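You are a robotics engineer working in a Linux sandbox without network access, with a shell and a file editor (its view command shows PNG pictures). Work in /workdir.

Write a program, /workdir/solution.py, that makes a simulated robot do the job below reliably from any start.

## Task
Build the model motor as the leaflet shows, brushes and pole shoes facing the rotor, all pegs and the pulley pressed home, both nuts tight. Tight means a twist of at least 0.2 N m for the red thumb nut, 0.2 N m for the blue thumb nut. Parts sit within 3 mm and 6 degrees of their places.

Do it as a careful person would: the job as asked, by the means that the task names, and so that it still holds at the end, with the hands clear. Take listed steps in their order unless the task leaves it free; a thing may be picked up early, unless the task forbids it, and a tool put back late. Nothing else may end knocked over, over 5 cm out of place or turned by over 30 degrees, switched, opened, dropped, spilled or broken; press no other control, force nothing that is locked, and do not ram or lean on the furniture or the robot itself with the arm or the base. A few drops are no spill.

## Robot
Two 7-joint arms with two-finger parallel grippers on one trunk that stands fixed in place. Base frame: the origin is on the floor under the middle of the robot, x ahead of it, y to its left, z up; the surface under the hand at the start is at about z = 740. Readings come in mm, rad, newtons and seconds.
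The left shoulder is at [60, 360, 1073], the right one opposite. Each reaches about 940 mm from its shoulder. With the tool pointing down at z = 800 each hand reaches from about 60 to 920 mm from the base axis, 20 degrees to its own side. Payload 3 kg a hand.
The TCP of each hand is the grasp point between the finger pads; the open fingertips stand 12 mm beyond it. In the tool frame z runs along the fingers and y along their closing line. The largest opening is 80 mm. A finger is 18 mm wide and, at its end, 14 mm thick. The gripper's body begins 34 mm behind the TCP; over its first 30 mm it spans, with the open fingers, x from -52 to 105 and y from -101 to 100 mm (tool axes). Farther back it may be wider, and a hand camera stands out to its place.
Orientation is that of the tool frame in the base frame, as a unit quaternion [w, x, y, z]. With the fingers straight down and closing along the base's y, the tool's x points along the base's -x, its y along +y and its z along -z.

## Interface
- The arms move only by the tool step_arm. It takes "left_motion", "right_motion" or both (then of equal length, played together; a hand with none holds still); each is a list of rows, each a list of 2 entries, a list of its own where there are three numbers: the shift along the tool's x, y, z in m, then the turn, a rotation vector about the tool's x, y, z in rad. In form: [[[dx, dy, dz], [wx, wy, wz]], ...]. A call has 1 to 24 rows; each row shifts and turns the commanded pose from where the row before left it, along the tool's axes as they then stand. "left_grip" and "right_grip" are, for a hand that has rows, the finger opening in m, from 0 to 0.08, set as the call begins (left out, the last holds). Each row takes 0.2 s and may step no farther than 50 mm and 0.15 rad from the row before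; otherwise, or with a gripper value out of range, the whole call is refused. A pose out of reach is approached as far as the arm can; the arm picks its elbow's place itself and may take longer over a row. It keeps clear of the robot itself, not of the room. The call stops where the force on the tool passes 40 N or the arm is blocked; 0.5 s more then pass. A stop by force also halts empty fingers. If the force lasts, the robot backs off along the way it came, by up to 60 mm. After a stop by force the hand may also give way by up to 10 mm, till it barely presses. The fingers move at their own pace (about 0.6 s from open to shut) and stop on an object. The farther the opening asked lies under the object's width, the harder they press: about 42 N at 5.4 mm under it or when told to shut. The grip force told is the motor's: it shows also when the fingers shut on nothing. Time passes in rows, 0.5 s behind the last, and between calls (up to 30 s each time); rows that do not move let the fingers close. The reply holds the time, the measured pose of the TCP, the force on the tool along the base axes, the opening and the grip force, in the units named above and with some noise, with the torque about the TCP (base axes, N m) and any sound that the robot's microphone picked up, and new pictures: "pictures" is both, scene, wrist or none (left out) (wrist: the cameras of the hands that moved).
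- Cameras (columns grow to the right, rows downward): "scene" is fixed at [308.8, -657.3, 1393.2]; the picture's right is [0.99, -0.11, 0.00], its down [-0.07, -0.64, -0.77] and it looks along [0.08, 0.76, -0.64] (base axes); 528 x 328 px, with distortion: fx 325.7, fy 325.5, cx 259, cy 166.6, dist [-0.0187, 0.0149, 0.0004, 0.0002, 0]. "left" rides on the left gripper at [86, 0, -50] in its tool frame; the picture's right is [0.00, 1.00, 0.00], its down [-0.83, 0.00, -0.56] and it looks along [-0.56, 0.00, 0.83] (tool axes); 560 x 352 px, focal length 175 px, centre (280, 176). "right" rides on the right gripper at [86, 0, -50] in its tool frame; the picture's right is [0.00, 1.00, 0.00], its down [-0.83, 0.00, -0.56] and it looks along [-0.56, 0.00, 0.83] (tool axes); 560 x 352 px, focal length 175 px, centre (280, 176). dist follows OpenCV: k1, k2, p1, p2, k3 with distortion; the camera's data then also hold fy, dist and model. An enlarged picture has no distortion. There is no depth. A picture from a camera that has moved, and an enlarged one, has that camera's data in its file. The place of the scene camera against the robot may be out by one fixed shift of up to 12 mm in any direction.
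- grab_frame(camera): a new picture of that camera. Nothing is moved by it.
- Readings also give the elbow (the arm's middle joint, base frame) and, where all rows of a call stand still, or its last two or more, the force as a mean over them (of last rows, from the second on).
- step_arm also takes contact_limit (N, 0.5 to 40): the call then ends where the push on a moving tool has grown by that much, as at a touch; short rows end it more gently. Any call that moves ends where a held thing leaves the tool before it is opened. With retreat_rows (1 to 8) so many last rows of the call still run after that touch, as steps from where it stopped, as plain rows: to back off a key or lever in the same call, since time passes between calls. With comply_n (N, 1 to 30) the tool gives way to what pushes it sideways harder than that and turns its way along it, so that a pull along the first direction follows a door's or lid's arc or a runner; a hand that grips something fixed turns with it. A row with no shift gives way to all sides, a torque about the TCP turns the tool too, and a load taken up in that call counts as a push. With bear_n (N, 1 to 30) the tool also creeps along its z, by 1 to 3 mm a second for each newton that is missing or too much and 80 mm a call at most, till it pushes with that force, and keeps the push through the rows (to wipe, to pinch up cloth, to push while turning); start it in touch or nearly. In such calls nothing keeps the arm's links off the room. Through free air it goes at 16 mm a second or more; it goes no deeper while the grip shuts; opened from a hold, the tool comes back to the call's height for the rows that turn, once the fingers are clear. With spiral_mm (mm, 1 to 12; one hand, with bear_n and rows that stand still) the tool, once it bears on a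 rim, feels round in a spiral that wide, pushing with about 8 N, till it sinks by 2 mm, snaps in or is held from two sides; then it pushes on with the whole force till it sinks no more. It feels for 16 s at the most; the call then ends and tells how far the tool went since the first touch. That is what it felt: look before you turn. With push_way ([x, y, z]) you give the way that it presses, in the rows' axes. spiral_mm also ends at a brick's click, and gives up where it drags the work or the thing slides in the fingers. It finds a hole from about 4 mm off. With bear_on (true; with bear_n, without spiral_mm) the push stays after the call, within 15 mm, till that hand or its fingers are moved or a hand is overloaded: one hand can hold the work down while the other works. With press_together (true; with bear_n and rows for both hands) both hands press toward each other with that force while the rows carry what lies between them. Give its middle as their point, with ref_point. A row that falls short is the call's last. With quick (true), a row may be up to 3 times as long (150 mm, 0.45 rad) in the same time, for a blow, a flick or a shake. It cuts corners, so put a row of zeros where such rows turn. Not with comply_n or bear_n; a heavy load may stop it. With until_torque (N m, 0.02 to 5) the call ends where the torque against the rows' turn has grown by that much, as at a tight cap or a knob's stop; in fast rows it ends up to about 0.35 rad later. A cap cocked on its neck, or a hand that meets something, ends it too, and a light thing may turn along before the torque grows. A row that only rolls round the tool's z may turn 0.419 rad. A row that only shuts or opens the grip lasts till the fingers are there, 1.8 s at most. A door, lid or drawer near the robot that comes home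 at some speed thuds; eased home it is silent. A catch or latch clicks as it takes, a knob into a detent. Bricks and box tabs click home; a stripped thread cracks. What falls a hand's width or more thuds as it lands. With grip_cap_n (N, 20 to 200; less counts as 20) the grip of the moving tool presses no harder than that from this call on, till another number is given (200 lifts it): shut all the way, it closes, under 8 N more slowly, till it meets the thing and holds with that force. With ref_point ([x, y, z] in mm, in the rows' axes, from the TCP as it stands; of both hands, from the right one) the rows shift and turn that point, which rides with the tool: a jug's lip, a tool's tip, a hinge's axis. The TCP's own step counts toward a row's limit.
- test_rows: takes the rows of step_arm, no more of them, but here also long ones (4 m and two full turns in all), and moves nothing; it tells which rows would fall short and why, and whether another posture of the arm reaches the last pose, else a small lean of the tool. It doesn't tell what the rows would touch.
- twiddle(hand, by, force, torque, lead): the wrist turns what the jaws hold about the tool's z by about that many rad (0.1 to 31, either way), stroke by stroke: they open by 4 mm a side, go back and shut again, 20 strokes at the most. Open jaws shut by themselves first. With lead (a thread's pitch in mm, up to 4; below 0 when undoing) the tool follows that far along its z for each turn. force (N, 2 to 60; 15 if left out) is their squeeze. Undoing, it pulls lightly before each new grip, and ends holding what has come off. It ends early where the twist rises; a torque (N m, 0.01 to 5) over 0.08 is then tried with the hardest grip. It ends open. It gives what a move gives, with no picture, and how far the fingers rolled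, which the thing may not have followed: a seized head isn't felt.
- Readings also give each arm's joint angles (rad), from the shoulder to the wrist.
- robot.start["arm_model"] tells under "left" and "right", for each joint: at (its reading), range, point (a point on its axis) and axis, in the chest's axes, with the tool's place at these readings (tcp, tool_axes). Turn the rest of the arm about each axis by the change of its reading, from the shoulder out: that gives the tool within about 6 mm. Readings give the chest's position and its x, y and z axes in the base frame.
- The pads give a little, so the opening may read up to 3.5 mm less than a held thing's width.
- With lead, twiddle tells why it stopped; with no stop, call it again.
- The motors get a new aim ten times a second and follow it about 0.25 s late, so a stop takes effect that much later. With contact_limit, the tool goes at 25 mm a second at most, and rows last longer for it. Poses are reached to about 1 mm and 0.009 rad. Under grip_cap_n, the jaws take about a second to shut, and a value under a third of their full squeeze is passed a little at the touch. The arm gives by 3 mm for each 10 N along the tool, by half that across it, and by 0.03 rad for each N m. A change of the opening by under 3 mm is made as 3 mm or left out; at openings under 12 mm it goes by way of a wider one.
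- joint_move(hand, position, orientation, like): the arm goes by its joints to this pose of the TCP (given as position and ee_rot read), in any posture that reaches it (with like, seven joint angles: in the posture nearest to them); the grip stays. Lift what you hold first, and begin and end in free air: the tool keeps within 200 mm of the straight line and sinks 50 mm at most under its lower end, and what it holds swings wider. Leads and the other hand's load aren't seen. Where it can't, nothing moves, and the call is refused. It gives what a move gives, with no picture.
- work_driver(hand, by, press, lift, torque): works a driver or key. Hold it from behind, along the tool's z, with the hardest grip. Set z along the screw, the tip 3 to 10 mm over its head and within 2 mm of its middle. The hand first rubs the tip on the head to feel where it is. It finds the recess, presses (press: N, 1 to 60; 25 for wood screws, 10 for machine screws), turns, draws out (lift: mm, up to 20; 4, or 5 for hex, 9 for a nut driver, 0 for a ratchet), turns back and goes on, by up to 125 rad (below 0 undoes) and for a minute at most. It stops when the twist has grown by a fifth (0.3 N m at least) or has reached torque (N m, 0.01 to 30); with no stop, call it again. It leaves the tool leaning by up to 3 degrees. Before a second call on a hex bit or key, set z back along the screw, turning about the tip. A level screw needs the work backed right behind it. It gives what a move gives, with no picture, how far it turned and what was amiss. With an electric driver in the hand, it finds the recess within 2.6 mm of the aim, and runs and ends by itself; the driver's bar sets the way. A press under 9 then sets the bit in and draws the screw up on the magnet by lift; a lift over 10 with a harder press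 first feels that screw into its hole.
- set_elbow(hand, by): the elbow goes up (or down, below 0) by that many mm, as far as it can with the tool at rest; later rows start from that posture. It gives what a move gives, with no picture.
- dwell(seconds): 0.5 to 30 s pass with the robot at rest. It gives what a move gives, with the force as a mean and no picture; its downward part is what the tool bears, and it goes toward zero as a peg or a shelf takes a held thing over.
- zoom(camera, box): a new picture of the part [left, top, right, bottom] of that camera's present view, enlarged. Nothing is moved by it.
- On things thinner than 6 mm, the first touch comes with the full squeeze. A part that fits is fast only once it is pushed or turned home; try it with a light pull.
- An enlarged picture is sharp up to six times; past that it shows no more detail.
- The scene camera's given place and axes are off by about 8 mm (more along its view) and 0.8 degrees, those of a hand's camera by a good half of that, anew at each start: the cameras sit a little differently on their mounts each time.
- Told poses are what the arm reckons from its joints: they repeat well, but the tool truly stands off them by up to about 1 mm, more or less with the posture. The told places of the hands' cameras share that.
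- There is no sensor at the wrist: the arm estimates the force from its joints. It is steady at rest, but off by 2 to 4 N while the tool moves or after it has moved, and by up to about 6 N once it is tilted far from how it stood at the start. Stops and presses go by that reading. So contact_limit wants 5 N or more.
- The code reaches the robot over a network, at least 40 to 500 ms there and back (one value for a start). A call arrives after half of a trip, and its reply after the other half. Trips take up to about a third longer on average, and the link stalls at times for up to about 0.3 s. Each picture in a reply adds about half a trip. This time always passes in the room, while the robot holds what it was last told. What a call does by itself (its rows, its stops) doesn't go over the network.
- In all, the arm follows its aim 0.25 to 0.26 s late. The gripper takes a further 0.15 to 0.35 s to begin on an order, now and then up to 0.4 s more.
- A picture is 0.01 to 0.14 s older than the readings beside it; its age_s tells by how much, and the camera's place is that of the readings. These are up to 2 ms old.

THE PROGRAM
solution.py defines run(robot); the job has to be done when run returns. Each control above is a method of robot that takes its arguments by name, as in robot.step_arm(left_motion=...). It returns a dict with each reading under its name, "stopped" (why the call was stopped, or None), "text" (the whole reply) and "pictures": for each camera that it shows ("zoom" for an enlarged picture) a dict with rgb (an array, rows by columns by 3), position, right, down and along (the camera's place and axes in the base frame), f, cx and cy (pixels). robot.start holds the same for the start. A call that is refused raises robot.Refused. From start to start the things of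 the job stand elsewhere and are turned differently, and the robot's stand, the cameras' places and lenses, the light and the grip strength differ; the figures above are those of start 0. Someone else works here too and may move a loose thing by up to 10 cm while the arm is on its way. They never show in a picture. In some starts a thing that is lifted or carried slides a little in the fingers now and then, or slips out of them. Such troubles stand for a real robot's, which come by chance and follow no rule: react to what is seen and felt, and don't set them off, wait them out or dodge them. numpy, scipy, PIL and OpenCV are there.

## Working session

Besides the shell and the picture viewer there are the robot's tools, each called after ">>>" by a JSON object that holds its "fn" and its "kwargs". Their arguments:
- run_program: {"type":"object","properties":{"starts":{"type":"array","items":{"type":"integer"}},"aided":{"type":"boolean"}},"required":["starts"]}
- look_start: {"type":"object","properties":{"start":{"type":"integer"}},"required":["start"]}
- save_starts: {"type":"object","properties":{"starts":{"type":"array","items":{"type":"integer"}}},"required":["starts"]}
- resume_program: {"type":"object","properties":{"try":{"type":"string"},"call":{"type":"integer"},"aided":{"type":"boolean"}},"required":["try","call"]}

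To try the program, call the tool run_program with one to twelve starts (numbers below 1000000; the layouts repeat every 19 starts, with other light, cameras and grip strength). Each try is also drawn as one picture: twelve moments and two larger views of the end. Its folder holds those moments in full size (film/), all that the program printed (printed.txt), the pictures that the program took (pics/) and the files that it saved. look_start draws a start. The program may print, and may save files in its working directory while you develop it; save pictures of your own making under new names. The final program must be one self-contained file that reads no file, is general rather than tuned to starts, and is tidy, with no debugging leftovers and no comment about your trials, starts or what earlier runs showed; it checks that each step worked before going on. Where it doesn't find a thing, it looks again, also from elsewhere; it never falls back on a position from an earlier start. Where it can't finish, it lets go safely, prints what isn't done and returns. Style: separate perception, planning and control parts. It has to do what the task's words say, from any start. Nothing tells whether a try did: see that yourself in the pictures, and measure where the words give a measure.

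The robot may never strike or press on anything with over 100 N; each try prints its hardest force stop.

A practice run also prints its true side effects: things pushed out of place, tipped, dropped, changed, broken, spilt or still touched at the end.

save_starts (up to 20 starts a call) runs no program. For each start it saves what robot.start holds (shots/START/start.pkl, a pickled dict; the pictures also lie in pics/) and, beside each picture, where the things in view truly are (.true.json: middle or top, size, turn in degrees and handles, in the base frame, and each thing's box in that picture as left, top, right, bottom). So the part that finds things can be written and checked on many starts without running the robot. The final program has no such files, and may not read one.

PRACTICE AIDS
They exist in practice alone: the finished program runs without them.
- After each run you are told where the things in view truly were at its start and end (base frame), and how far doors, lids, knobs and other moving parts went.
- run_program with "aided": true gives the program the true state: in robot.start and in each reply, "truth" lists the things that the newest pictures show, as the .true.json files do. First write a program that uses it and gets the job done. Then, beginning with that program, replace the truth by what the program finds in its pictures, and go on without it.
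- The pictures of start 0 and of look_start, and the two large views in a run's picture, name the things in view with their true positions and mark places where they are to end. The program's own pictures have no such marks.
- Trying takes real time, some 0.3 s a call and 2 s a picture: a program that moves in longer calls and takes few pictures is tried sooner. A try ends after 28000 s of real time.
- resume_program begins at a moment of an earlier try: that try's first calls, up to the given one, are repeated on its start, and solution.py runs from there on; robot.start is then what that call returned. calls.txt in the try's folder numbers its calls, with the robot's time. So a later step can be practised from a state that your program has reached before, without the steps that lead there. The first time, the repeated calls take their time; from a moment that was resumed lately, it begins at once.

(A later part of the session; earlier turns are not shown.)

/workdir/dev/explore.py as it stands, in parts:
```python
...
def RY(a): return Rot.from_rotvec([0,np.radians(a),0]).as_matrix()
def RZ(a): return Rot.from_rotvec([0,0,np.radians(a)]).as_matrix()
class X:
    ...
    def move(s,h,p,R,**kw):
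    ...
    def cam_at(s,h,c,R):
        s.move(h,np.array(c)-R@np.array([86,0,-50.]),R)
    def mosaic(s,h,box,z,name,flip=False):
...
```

```bash
cd /workdir; cat > dev/tile.py <<'E'
import sys
from PIL import Image
out,nc=sys.argv[1],int(sys.argv[2]); fs=sys.argv[3:]
ims=[Image.open(f).convert('RGB') for f in fs]
w=max(i.size[0] for i in ims);h=max(i.size[1] for i in ims)
M=Image.new('RGB',(w*nc,h*((len(ims)+nc-1)//nc)))
for i,im in enumerate(ims): M.paste(im,((i%nc)*w,(i//nc)*h))
M.save(out)
E
cd runs/005_start0; head -20 printed.txt | cut -c1-300; python3 ../../dev/tile.py ../../tmp/a.png 4 bpost_?.png wpost_?.png bcap_?.png wcap_?.png;  python3 ../../dev/tile.py ../../tmp/b.png 4 yellow_?.png green_?.png red_?.png blue_?.png; python3 ../../dev/tile.py ../../tmp/c.png 4 pulley_?.png coil_?.png rnut_?.png bridge_?.png
```

```text
dict_keys(['stopped', 'text', 'clock', 'left_position', 'left_ee_rot', 'left_contact_force', 'left_moment', 'left_gripper_width', 'left_grip_force', 'left_joint angles', 'left_elbow', 'right_position', 'right_ee_rot', 'right_contact_force', 'right_moment', 'right_gripper_width', 'right_grip_force', 
{'name': 'motor rotor', 'centre': [383.0, 22.0, 770.0], 'size': [40.0, 40.0, 173.0], 'yaw': -179.0, 'tilt': 90, 'foot_top_z': [746.0, 793.0]}
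{'name': 'field coil', 'centre': [411.0, 184.0, 753.0], 'size': [37.0, 37.0, 27.0], 'yaw': -107.0, 'tilt': 0, 'foot_top_z': [740.0, 767.0]}
{'name': 'field coil', 'centre': [334.0, -107.0, 753.0], 'size': [37.0, 37.0, 27.0], 'yaw': 161.0, 'tilt': 0, 'foot_top_z': [740.0, 767.0]}
{'name': 'steel bridge', 'centre': [667.0, 113.0, 745.0], 'size': [24.0, 94.0, 10.0], 'yaw': -175.0, 'tilt': 0, 'foot_top_z': [740.0, 750.0]}
{'name': 'black bearing post', 'centre': [372.0, 328.0, 747.0], 'size': [14.0, 48.0, 55.0], 'yaw': 15.0, 'tilt': 90, 'foot_top_z': [740.0, 754.0]}
{'name': 'white bearing post', 'centre': [344.0, -222.0, 747.0], 'size': [14.0, 48.0, 55.0], 'yaw': 105.0, 'tilt': 90, 'foot_top_z': [740.0, 754.0]}
{'name': 'black bearing cap', 'centre': [308.0, 90.0, 747.0], 'size': [14.0, 48.0, 25.0], 'yaw': 36.0, 'tilt': 90, 'foot_top_z': [740.0, 754.0]}
{'name': 'white bearing cap', 'centre': [416.0, -135.0, 747.0], 'size': [14.0, 48.0, 25.0], 'yaw': -151.0, 'tilt': 90, 'foot_top_z': [740.0, 754.0]}
{'name': 'orange pulley', 'centre': [450.0, -249.0, 762.0], 'size': [34.0, 34.0, 16.0], 'yaw': -173.0, 'tilt': 90, 'foot_top_z': [744.0, 780.0]}
{'name': 'yellow brush holder', 'centre': [475.0, 409.0, 747.0], 'size': [14.0, 36.0, 62.0], 'yaw': 35.0, 'tilt': 90, 'foot_top_z': [740.0, 754.0]}
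{'name': 'green brush holder', 'centre': [302.0, -34.0, 747.0], 'size': [14.0, 36.0, 62.0], 'yaw': -156.0, 'tilt': 90, 'foot_top_z': [740.0, 754.0]}
{'name': 'red pole shoe', 'centre': [639.0, -42.0, 755.0], 'size': [36.0, 30.0, 117.0], 'yaw': 118.0, 'tilt': 90, 'foot_top_z': [740.0, 770.0]}
{'name': 'blue pole shoe', 'centre': [600.0, 28.0, 753.0], 'size': [36.0, 30.0, 117.0], 'yaw': 161.0, 'tilt': 82, 'foot_top_z': [730.0, 777.0]}
{'name': 'red thumb nut', 'centre': [347.0, 161.0, 747.0], 'size': [26.0, 26.0, 14.0], 'yaw': -115.0, 'tilt': 0, 'foot_top_z': [740.0, 754.0]}
{'name': 'blue thumb nut', 'centre': [467.0, -314.0, 747.0], 'size': [26.0, 26.0, 14.0], 'yaw': -96.0, 'tilt': 0, 'foot_top_z': [740.0, 754.0]}
{'name': 'motor parts holder', 'centre': [525.0, -155.0, 750.0], 'size': [112.0, 140.0, 20.0], 'yaw': -90.0, 'tilt': 0, 'foot_top_z': [740.0, 760.0]}
move right [ 450. -300. 1000.] [449.6, -300.5, 999.8] None
move left [415.31274026 328.         847.45753005] [415.0, 327.6, 847.7] None
bpost_0 0 0 1050.1 280.0 176.0 (352, 560, 3)
```

View /workdir/tmp/a.png

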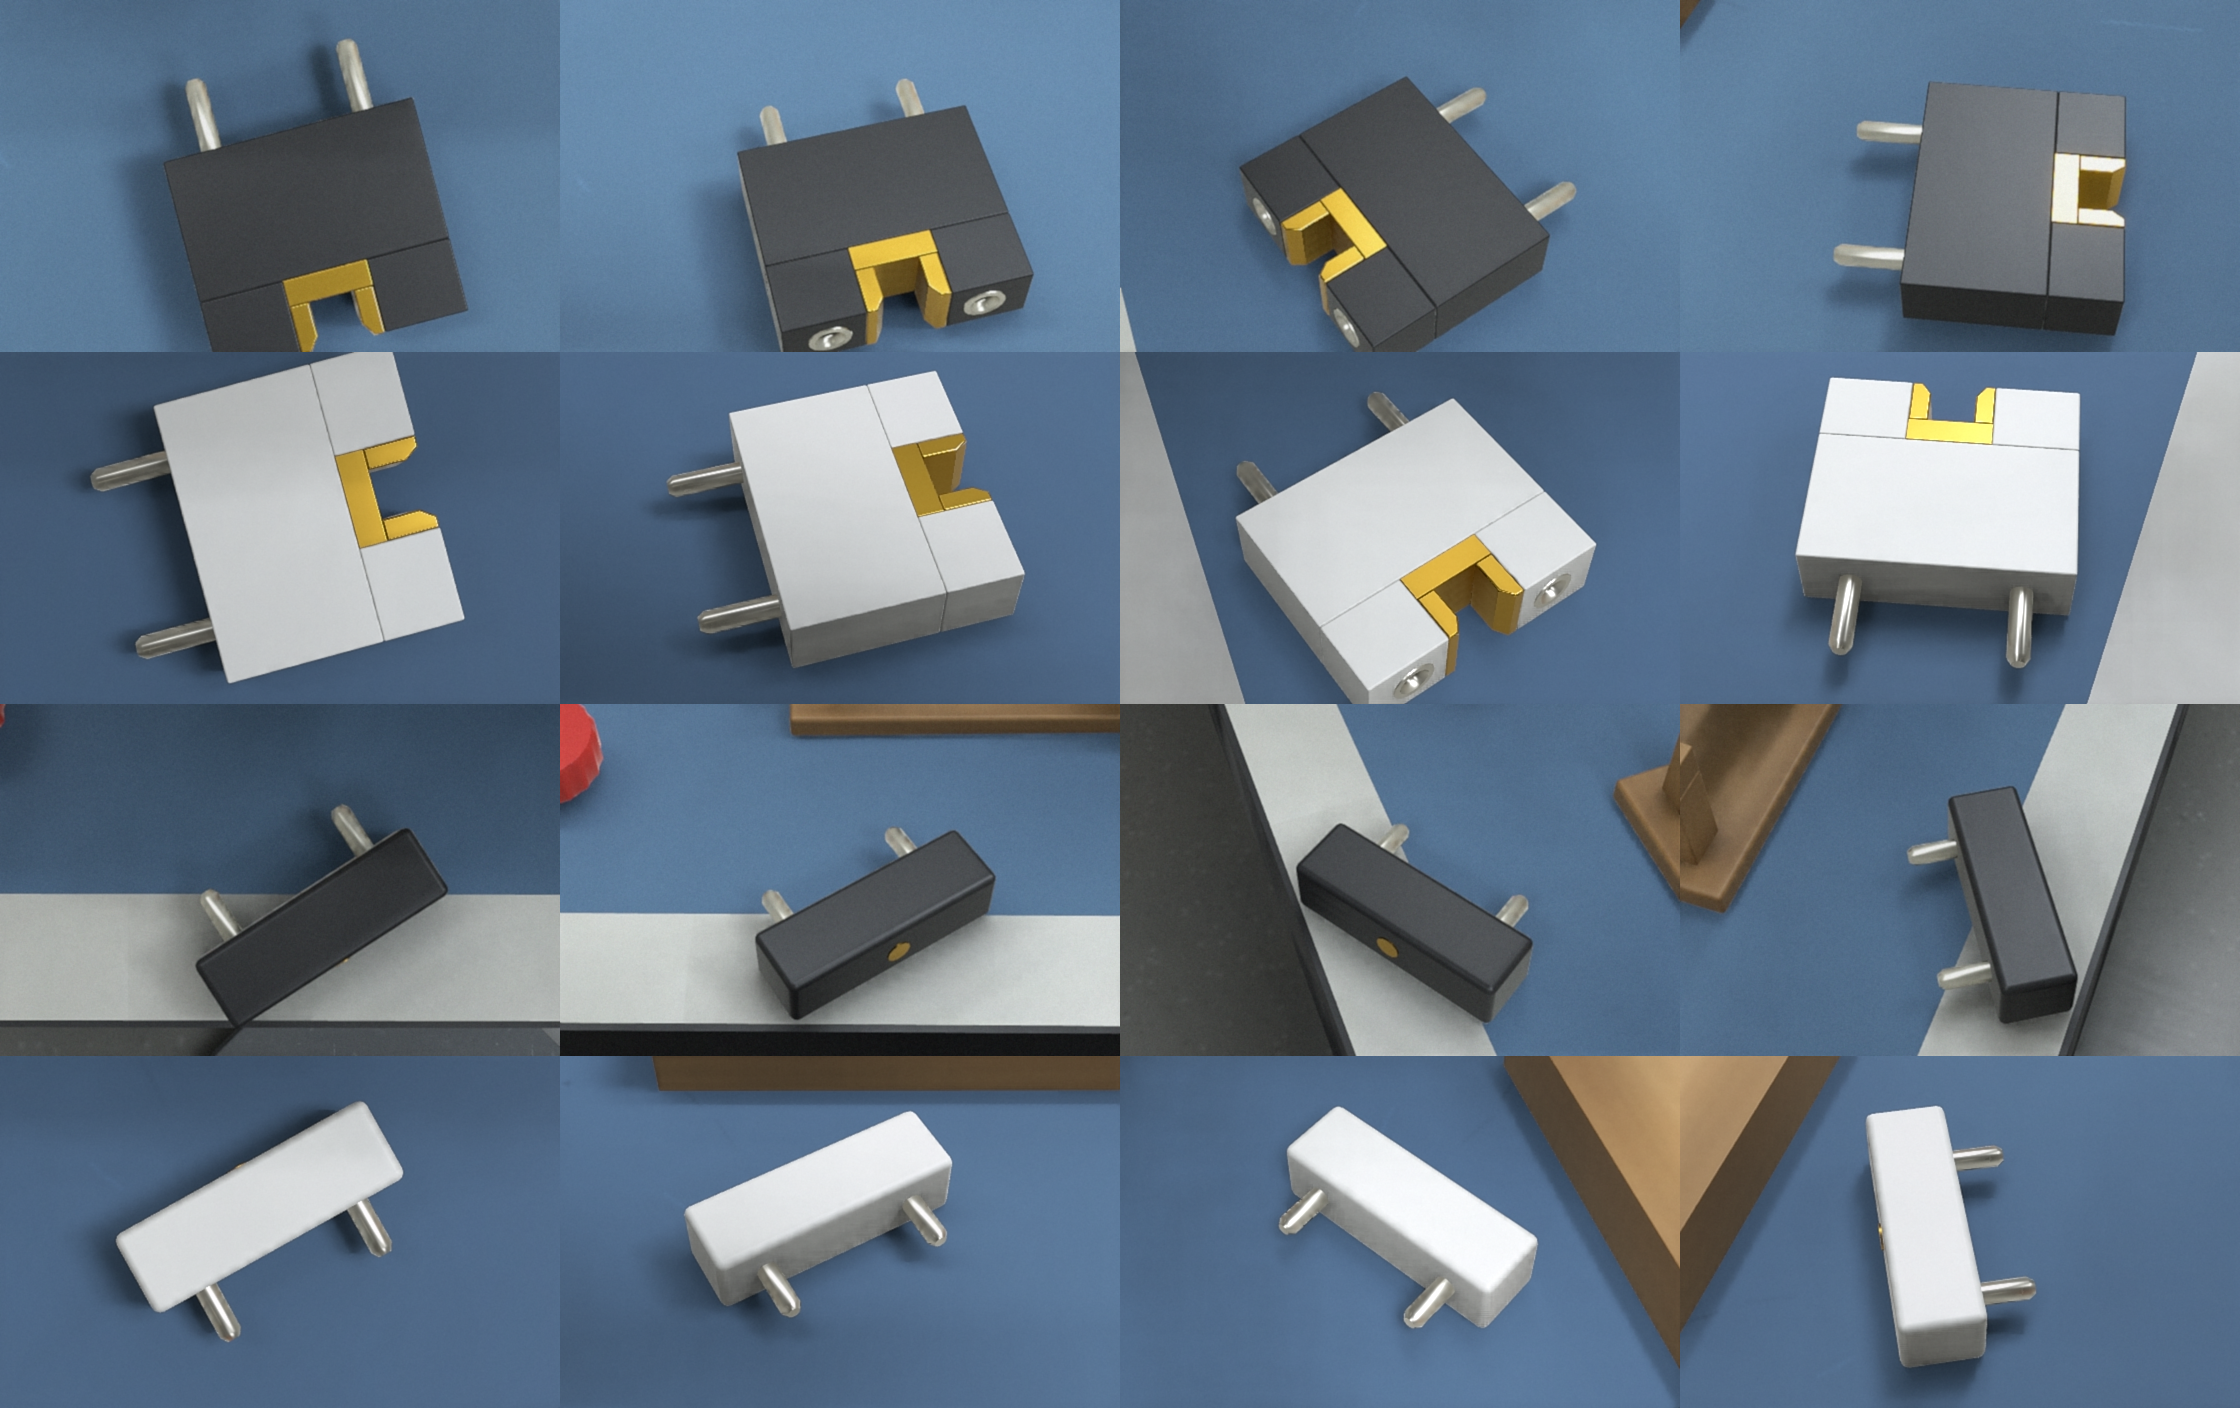

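View /workdir/tmp/b.png

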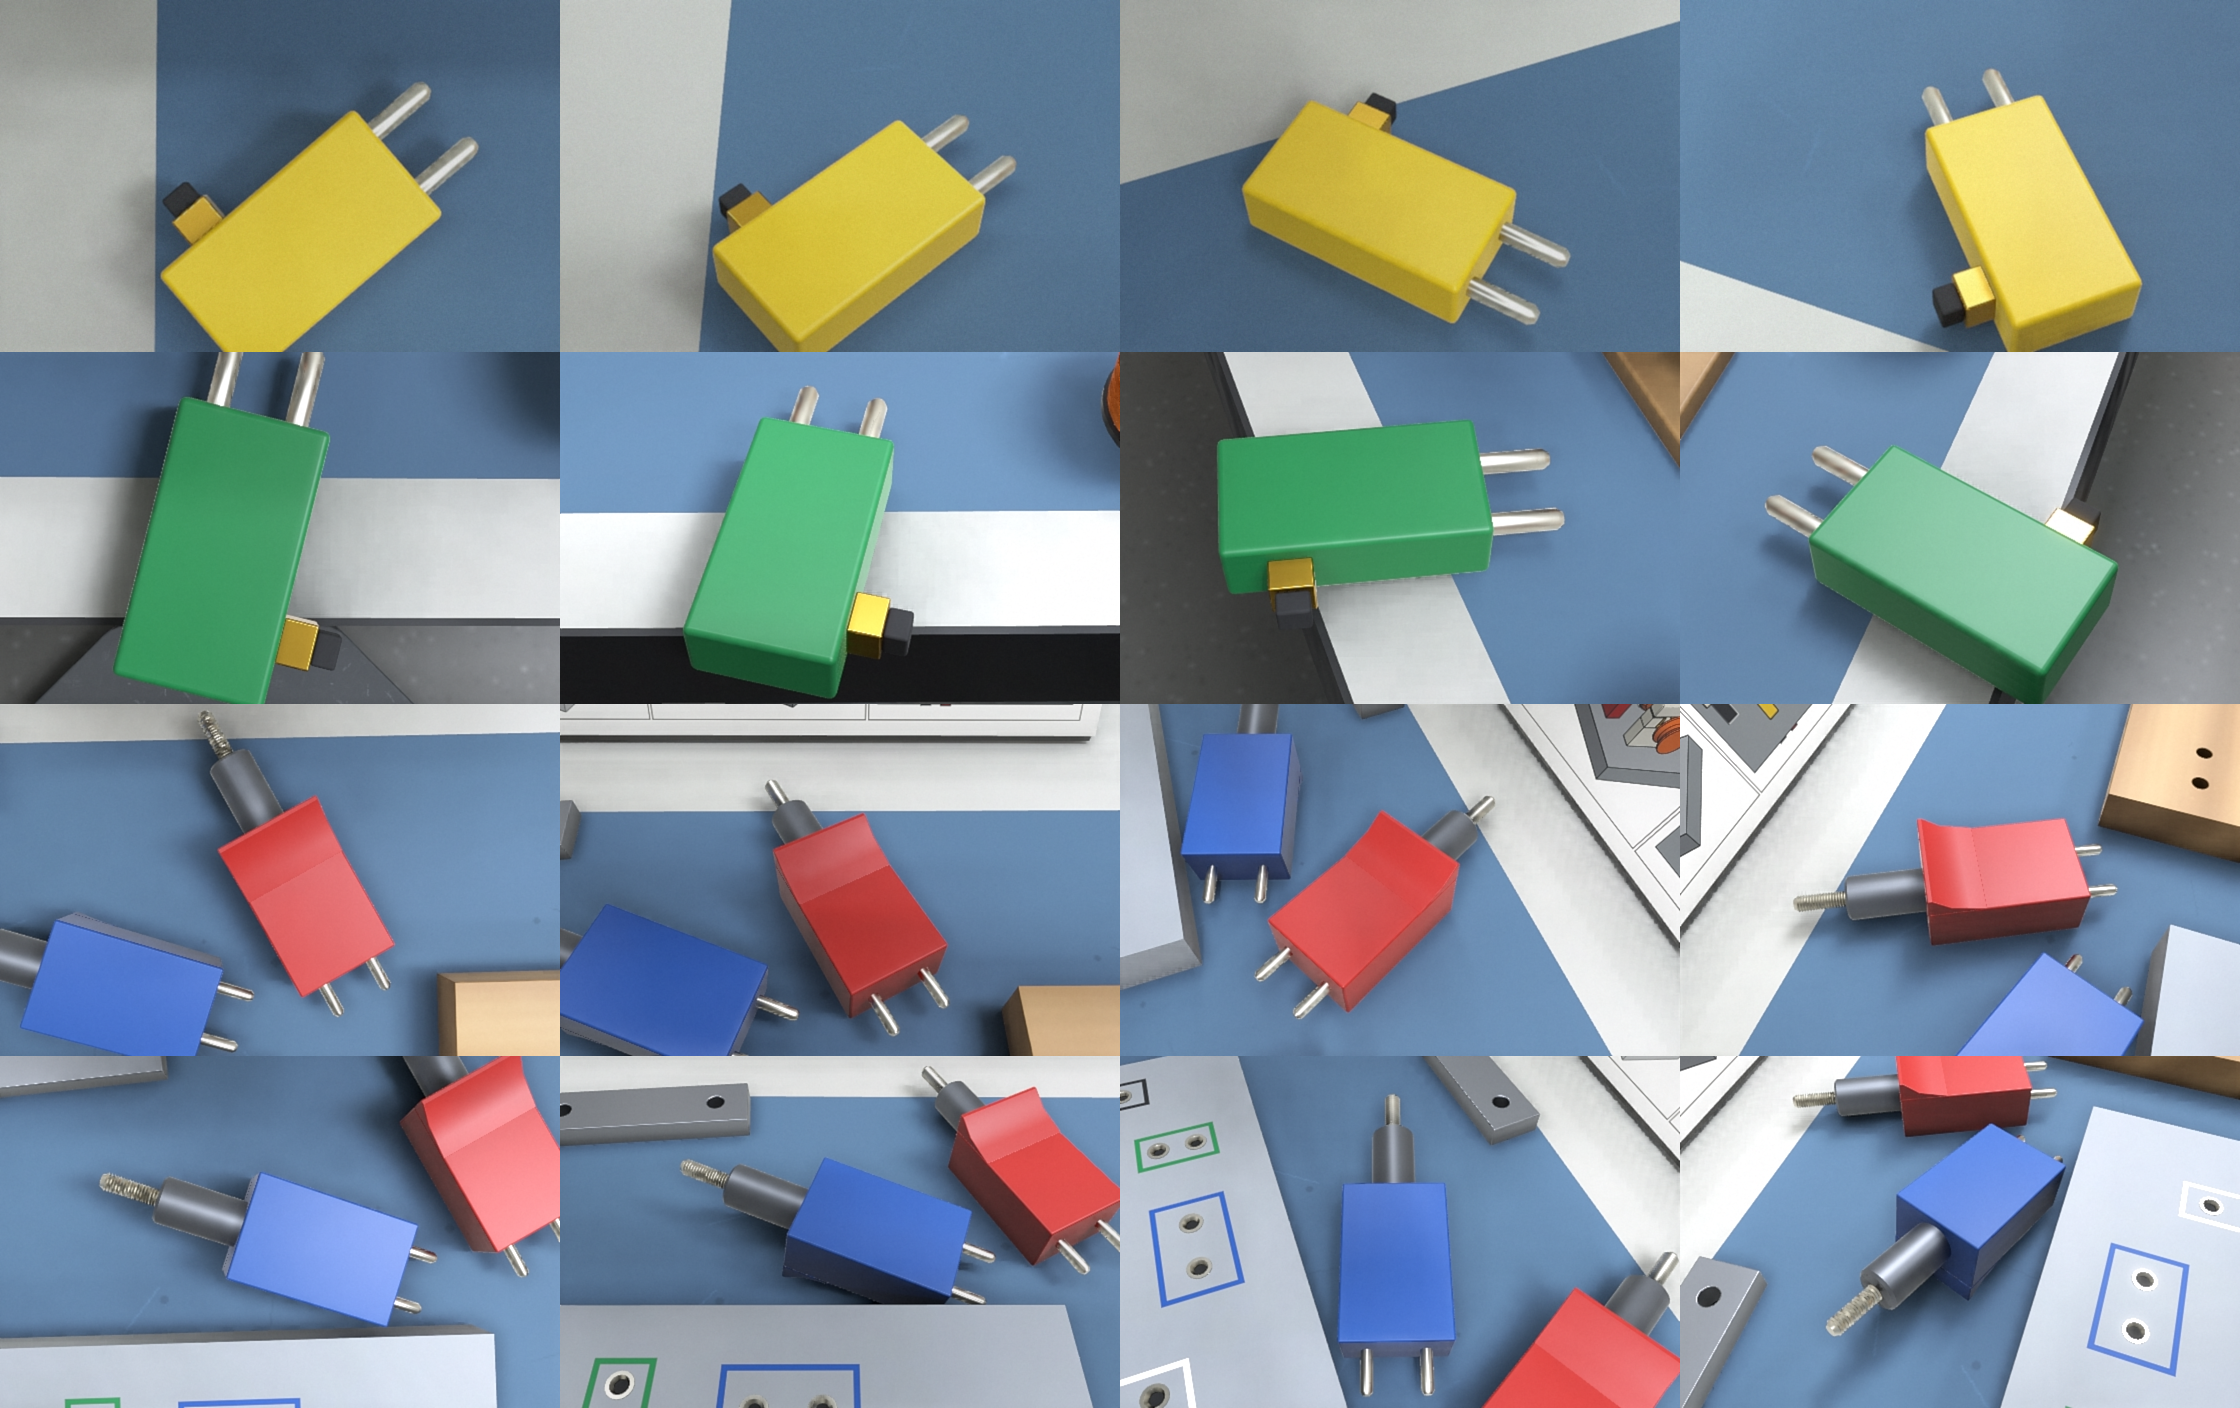

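View /workdir/tmp/c.png

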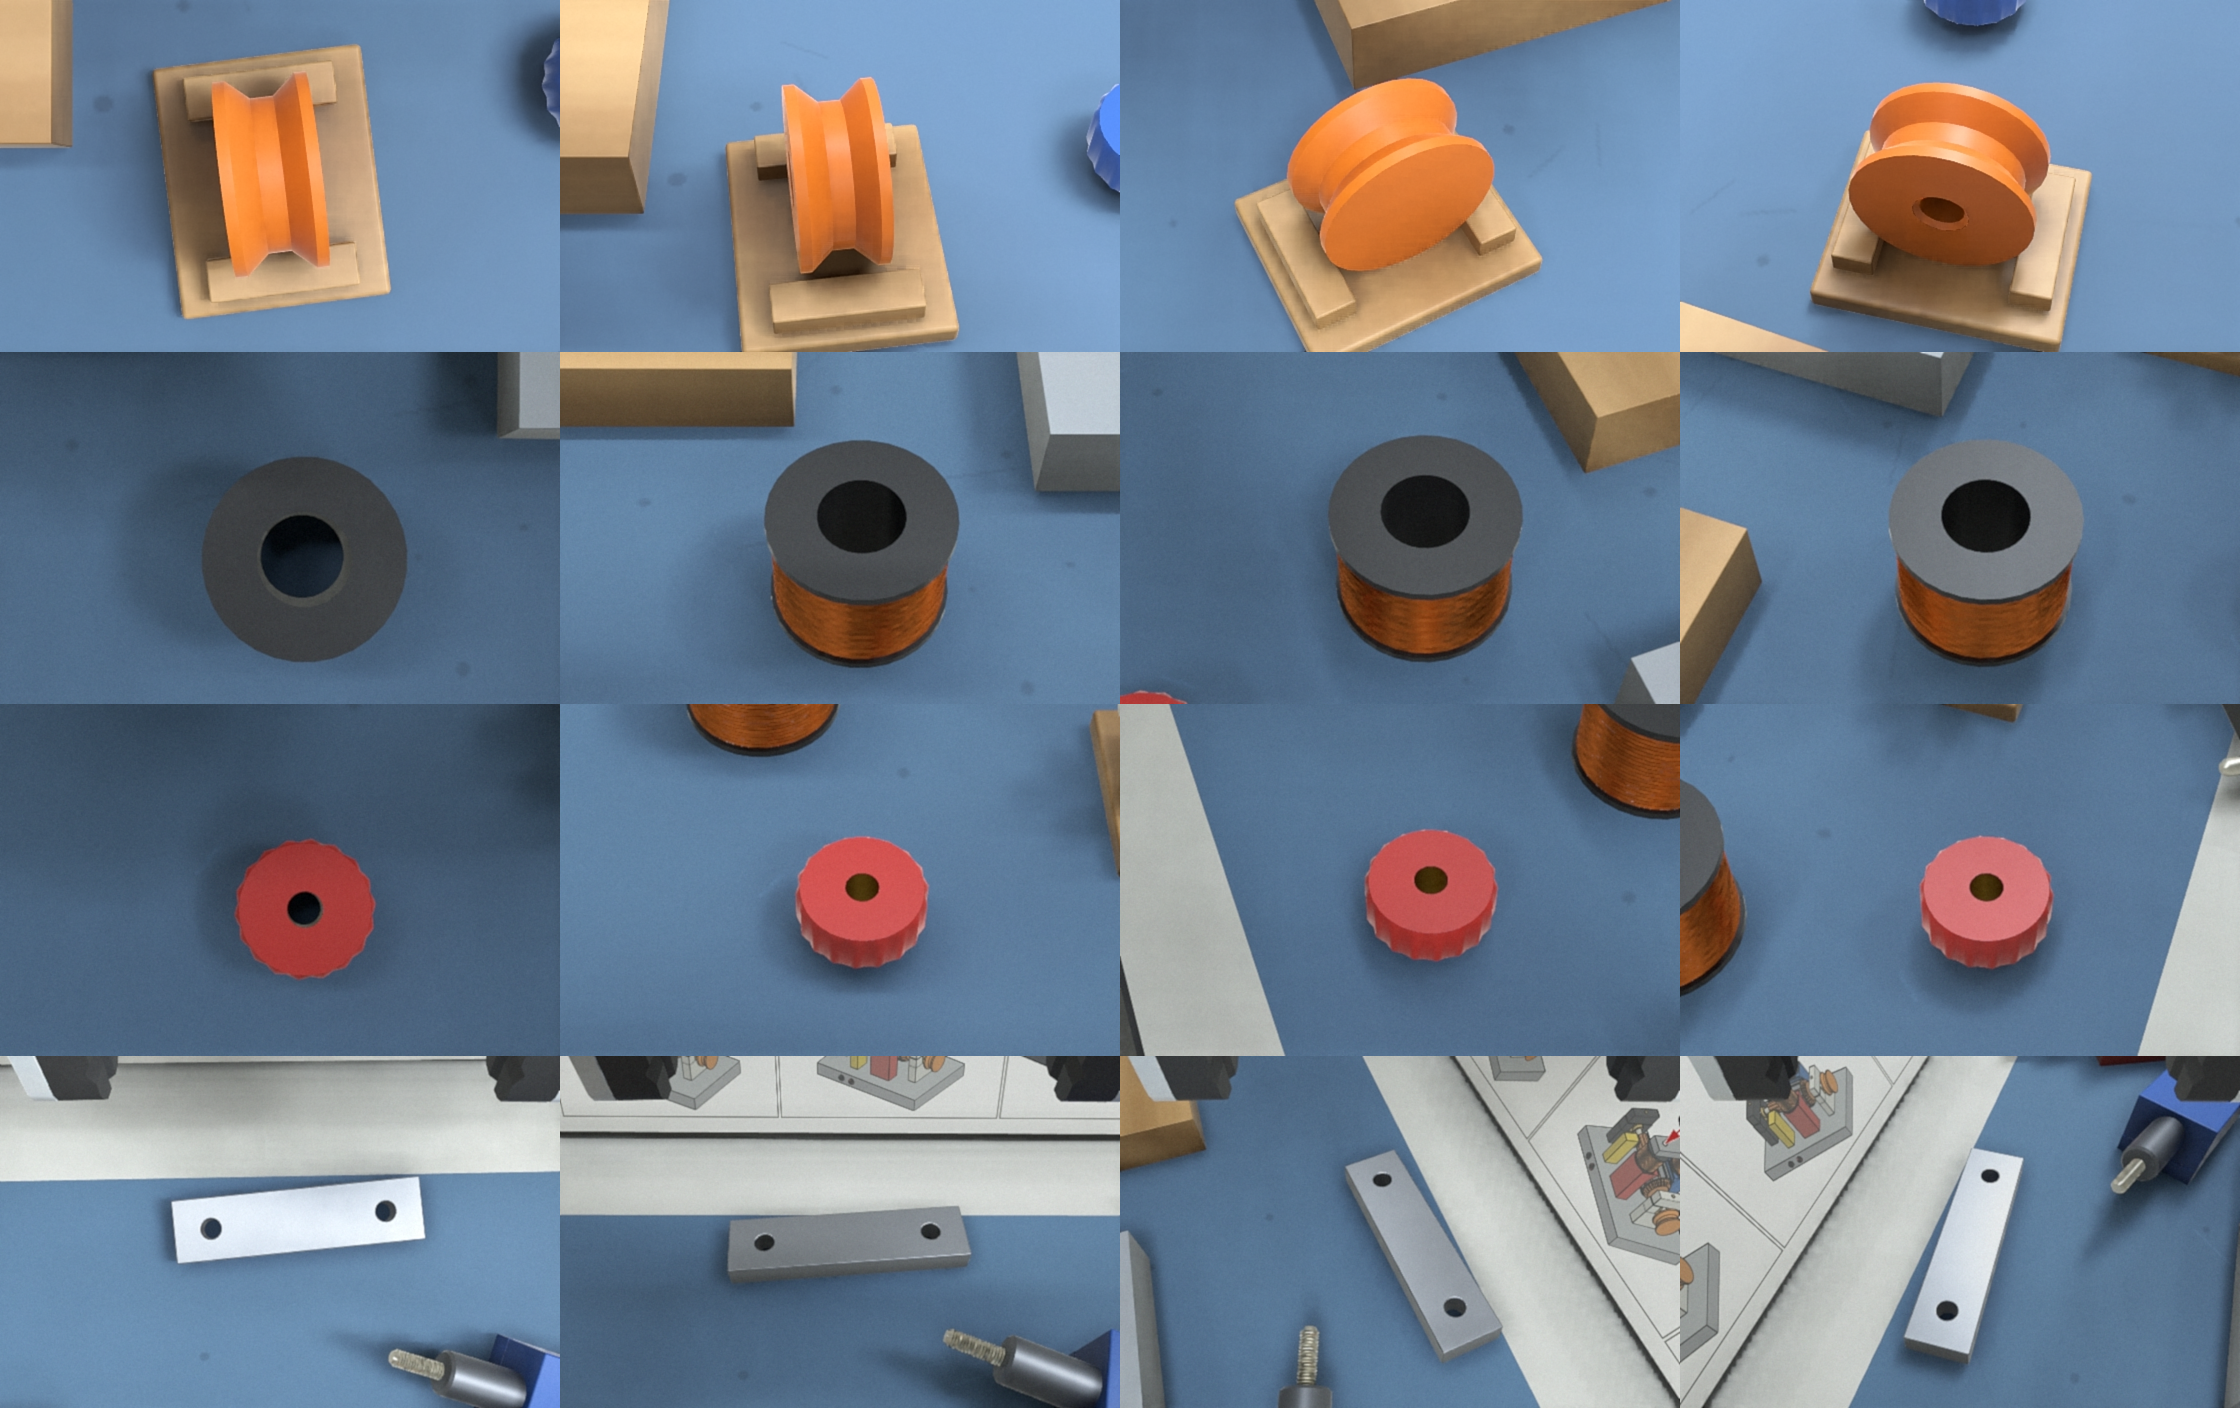

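```bash
cd /workdir; cat dev/explore.py > solution.py; cat >> solution.py <<'E'
def run(robot):
    x=X(robot)
    t0=time.time()
    x.move('left',[450,250,1000],D)
    def look(name,c,yaw,z=1.5,box=None):
        R=RZ(yaw)@RY(-56)@D
        x.cam_at('right',c,R)
        robot.dwell(seconds=0.5)
        print(x.st['text'])
        x.mosaic('right',box or [140,66,420,242],4,name,True)
        pickle.dump(robot.dwell(seconds=0.5),open(name+'_st.pkl','wb'))
    x.move('right',[450,-300,1000],D)
    look('side',[420,-150,1040],90)
    x.move('left',[450,250,1000],RZ(90)@D)
    look('back',[450,-150,1040],90)
    x.move('left',[450,250,1000],RZ(90)@D,left_grip=0.02)
    look('back20',[450,-50,1020],90)
    x.move('left',[450,250,1000],RZ(-90)@D,left_grip=0.05)
    look('front',[450,-150,1040],90)
    print(time.time()-t0)
E
```

```text
(no output)
```

>>> {"fn": "run_program", "kwargs": {"starts": [0]}}

```text
start 0: the program ran to its end; ended at 40 s after 33 calls; force stops 0; side effects: none; picture: runs/006_start0/film.png
truly, at the start (base frame, mm): motor rotor middle [383.0, 22.0, 770.0], turned -179.0 degrees; field coil middle [411.0, 184.0, 753.0], turned -107.0 degrees; field coil middle [334.0, -107.0, 753.0], turned 161.0 degrees; steel bridge middle [667.0, 113.0, 745.0], turned -175.0 degrees; black bearing post middle [372.0, 328.0, 747.0], turned 15.0 degrees; white bearing post middle [344.0, -222.0, 747.0], turned 105.0 degrees; black bearing cap middle [308.0, 90.0, 747.0], turned 36.0 degrees; white bearing cap middle [416.0, -135.0, 747.0], turned -151.0 degrees; orange pulley middle [450.0, -249.0, 762.0], turned -173.0 degrees; yellow brush holder middle [475.0, 409.0, 747.0], turned 35.0 degrees; green brush holder middle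 [302.0, -34.0, 747.0], turned -156.0 degrees; red pole shoe middle [639.0, -42.0, 755.0], turned 118.0 degrees; blue pole shoe middle [600.0, 28.0, 753.0], turned 161.0 degrees; red thumb nut middle [347.0, 161.0, 747.0], turned -115.0 degrees; blue thumb nut middle [467.0, -314.0, 747.0], turned -96.0 degrees; motor parts holder middle [525.0, -155.0, 750.0], turned -90.0 degrees
truly, at the end (base frame, mm): motor rotor middle [383.0, 22.0, 770.0], turned -179.0 degrees; field coil middle [411.0, 184.0, 753.0], turned -107.0 degrees; field coil middle [334.0, -107.0, 753.0], turned 161.0 degrees; steel bridge middle [667.0, 113.0, 745.0], turned -175.0 degrees; black bearing post middle [372.0, 328.0, 747.0], turned 15.0 degrees; white bearing post middle [344.0, -222.0, 747.0], turned 105.0 degrees; black bearing cap middle [308.0, 90.0, 747.0], turned 36.0 degrees; white bearing cap middle [416.0, -135.0, 747.0], turned -151.0 degrees; orange pulley middle [450.0, -249.0, 762.0], turned -173.0 degrees; yellow brush holder middle [475.0, 409.0, 747.0], turned 35.0 degrees; green brush holder middle [302.0, -34.0, 747.0], turned -156.0 degrees; red pole shoe middle [639.0, -42.0, 755.0], turned 118.0 degrees; blue pole shoe middle [600.0, 28.0, 753.0], turned 161.0 degrees; red thumb nut middle [347.0, 161.0, 747.0], turned -115.0 degrees; blue thumb nut middle [467.0, -314.0, 747.0], turned -96.0 degrees; motor parts holder middle [525.0, 255.0, 750.0], turned -90.0 degrees
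.3, -0.0, 1073.0]
chest axes: [[1.0, -0.0001, 0.0001], [0.0001, 1.0, 0.0002], [-0.0001, -0.0002, 1.0]]
back 0 0 700.5 560.0 440.0 (352, 560, 3)
back 0 1 700.5 560.0 88.0 (352, 560, 3)
back 1 0 700.5 0.0 440.0 (352, 560, 3)
back 1 1 700.5 0.0 88.0 (352, 560, 3)
move left [ 450.  250. 1000.] [449.7, 249.9, 999.7] None
move right [ 450.           39.54246833 1063.33758607] [450.4, 40.1, 1063.3] None
clock: 23.5
left_position: [449.7, 249.8, 999.8]
left_ee_rot: [0.001, -0.706, 0.708, 0.001]
left_contact_force: [-1.2, 1.3, -0.6]
left_moment: [-0.13, -0.14, 0.01]
left_gripper_width: 19.9
left_grip_force: 0.1
left_joint angles: [-0.119, -0.36, 0.396, 2.623, 0.18, 0.862, 1.705]
left_elbow: [24.0, 324.1, 1395.9]
right_position: [450.4, 40.1, 1063.3]
right_ee_rot: [0.33, -0.624, 0.625, 0.333]
right_contact_force: [1.9, 1.4, 0.0]
right_moment: [-0.29, -0.2, -0.04]
right_gripper_width: 80.0
right_grip_force: 0.0
right_joint angles: [1.916, -0.276, -1.171, 2.389, 1.229, 0.489, -1.92]
right_elbow: [150.2, -385.9, 1386.0]
right joints allow a turn about the tool's z of: [4.014, -3.491]
chest position: [-0.1, -0.0, 1073.0]
chest axes: [[1.0, 0.0, 0.0], [0.0, 1.0, 0.0002], [0.0, -0.0002, 1.0]]
back20 0 0 700.5 560.0 440.0 (352, 560, 3)
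back20 0 1 700.5 560.0 88.0 (352, 560, 3)
back20 1 0 700.5 0.0 440.0 (352, 560, 3)
back20 1 1 700.5 0.0 88.0 (352, 560, 3)
move left [ 450.  250. 1000.] [450.2, 249.7, 999.9] None
move right [ 450.          -60.45753167 1083.33758607] [449.6, -61.0, 1083.9] None
clock: 35.0
left_position: [450.2, 249.9, 999.8]
left_ee_rot: [0.001, 0.707, 0.708, -0.003]
left_contact_force: [-0.5, 1.3, -0.3]
left_moment: [-0.21, -0.11, -0.06]
left_gripper_width: 49.5
left_grip_force: 0.1
left_joint angles: [0.347, -0.332, -0.075, 2.623, -0.024, 0.852, -1.276]
left_elbow: [37.9, 374.1, 1399.1]
right_position: [449.6, -61.0, 1083.9]
right_ee_rot: [0.331, -0.624, 0.626, 0.332]
right_contact_force: [1.0, 2.5, 1.4]
right_moment: [-0.43, -0.25, -0.1]
right_gripper_width: 80.0
right_grip_force: 0.0
right_joint angles: [1.475, -0.532, -0.934, 2.571, 0.873, 0.534, -1.759]
right_elbow: [115.0, -484.0, 1369.8]
right joints allow a turn about the tool's z of: [4.014, -3.316]
chest position: [-0.1, 0.4, 1073.0]
chest axes: [[1.0, -0.0001, -0.0001], [0.0001, 1.0, -0.0002], [0.0001, 0.0002, 1.0]]
front 0 0 700.5 560.0 440.0 (352, 560, 3)
front 0 1 700.5 560.0 88.0 (352, 560, 3)
front 1 0 700.5 0.0 440.0 (352, 560, 3)
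front 1 1 700.5 0.0 88.0 (352, 560, 3)
28.557074785232544
```

```bash
cd /workdir; cd runs/006_start0; python3 ../../dev/tile.py ../../tmp/a.png 2 side.png back.png back20.png front.png; grep -v "^[a-z0-9]* [01] [01]" printed.txt | grep -i "move\|right_pos\|^[0-9]"
```

```text
move left [ 450.  250. 1000.] [449.6, 250.0, 1000.1] None
move right [ 450. -300. 1000.] [449.6, -300.0, 999.9] None
move right [ 420.          -60.45753167 1083.33758607] [420.4, -60.4, 1082.5] None
right_position: [420.4, -60.4, 1082.5]
move left [ 450.  250. 1000.] [449.9, 250.3, 999.8] None
move right [ 450.          -60.45753167 1083.33758607] [450.1, -60.6, 1083.5] None
right_position: [450.1, -60.6, 1083.5]
move left [ 450.  250. 1000.] [449.7, 249.9, 999.7] None
move right [ 450.           39.54246833 1063.33758607] [450.4, 40.1, 1063.3] None
right_position: [450.4, 40.1, 1063.3]
move left [ 450.  250. 1000.] [450.2, 249.7, 999.9] None
move right [ 450.          -60.45753167 1083.33758607] [449.6, -61.0, 1083.9] None
right_position: [449.6, -61.0, 1083.9]
28.557074785232544
```

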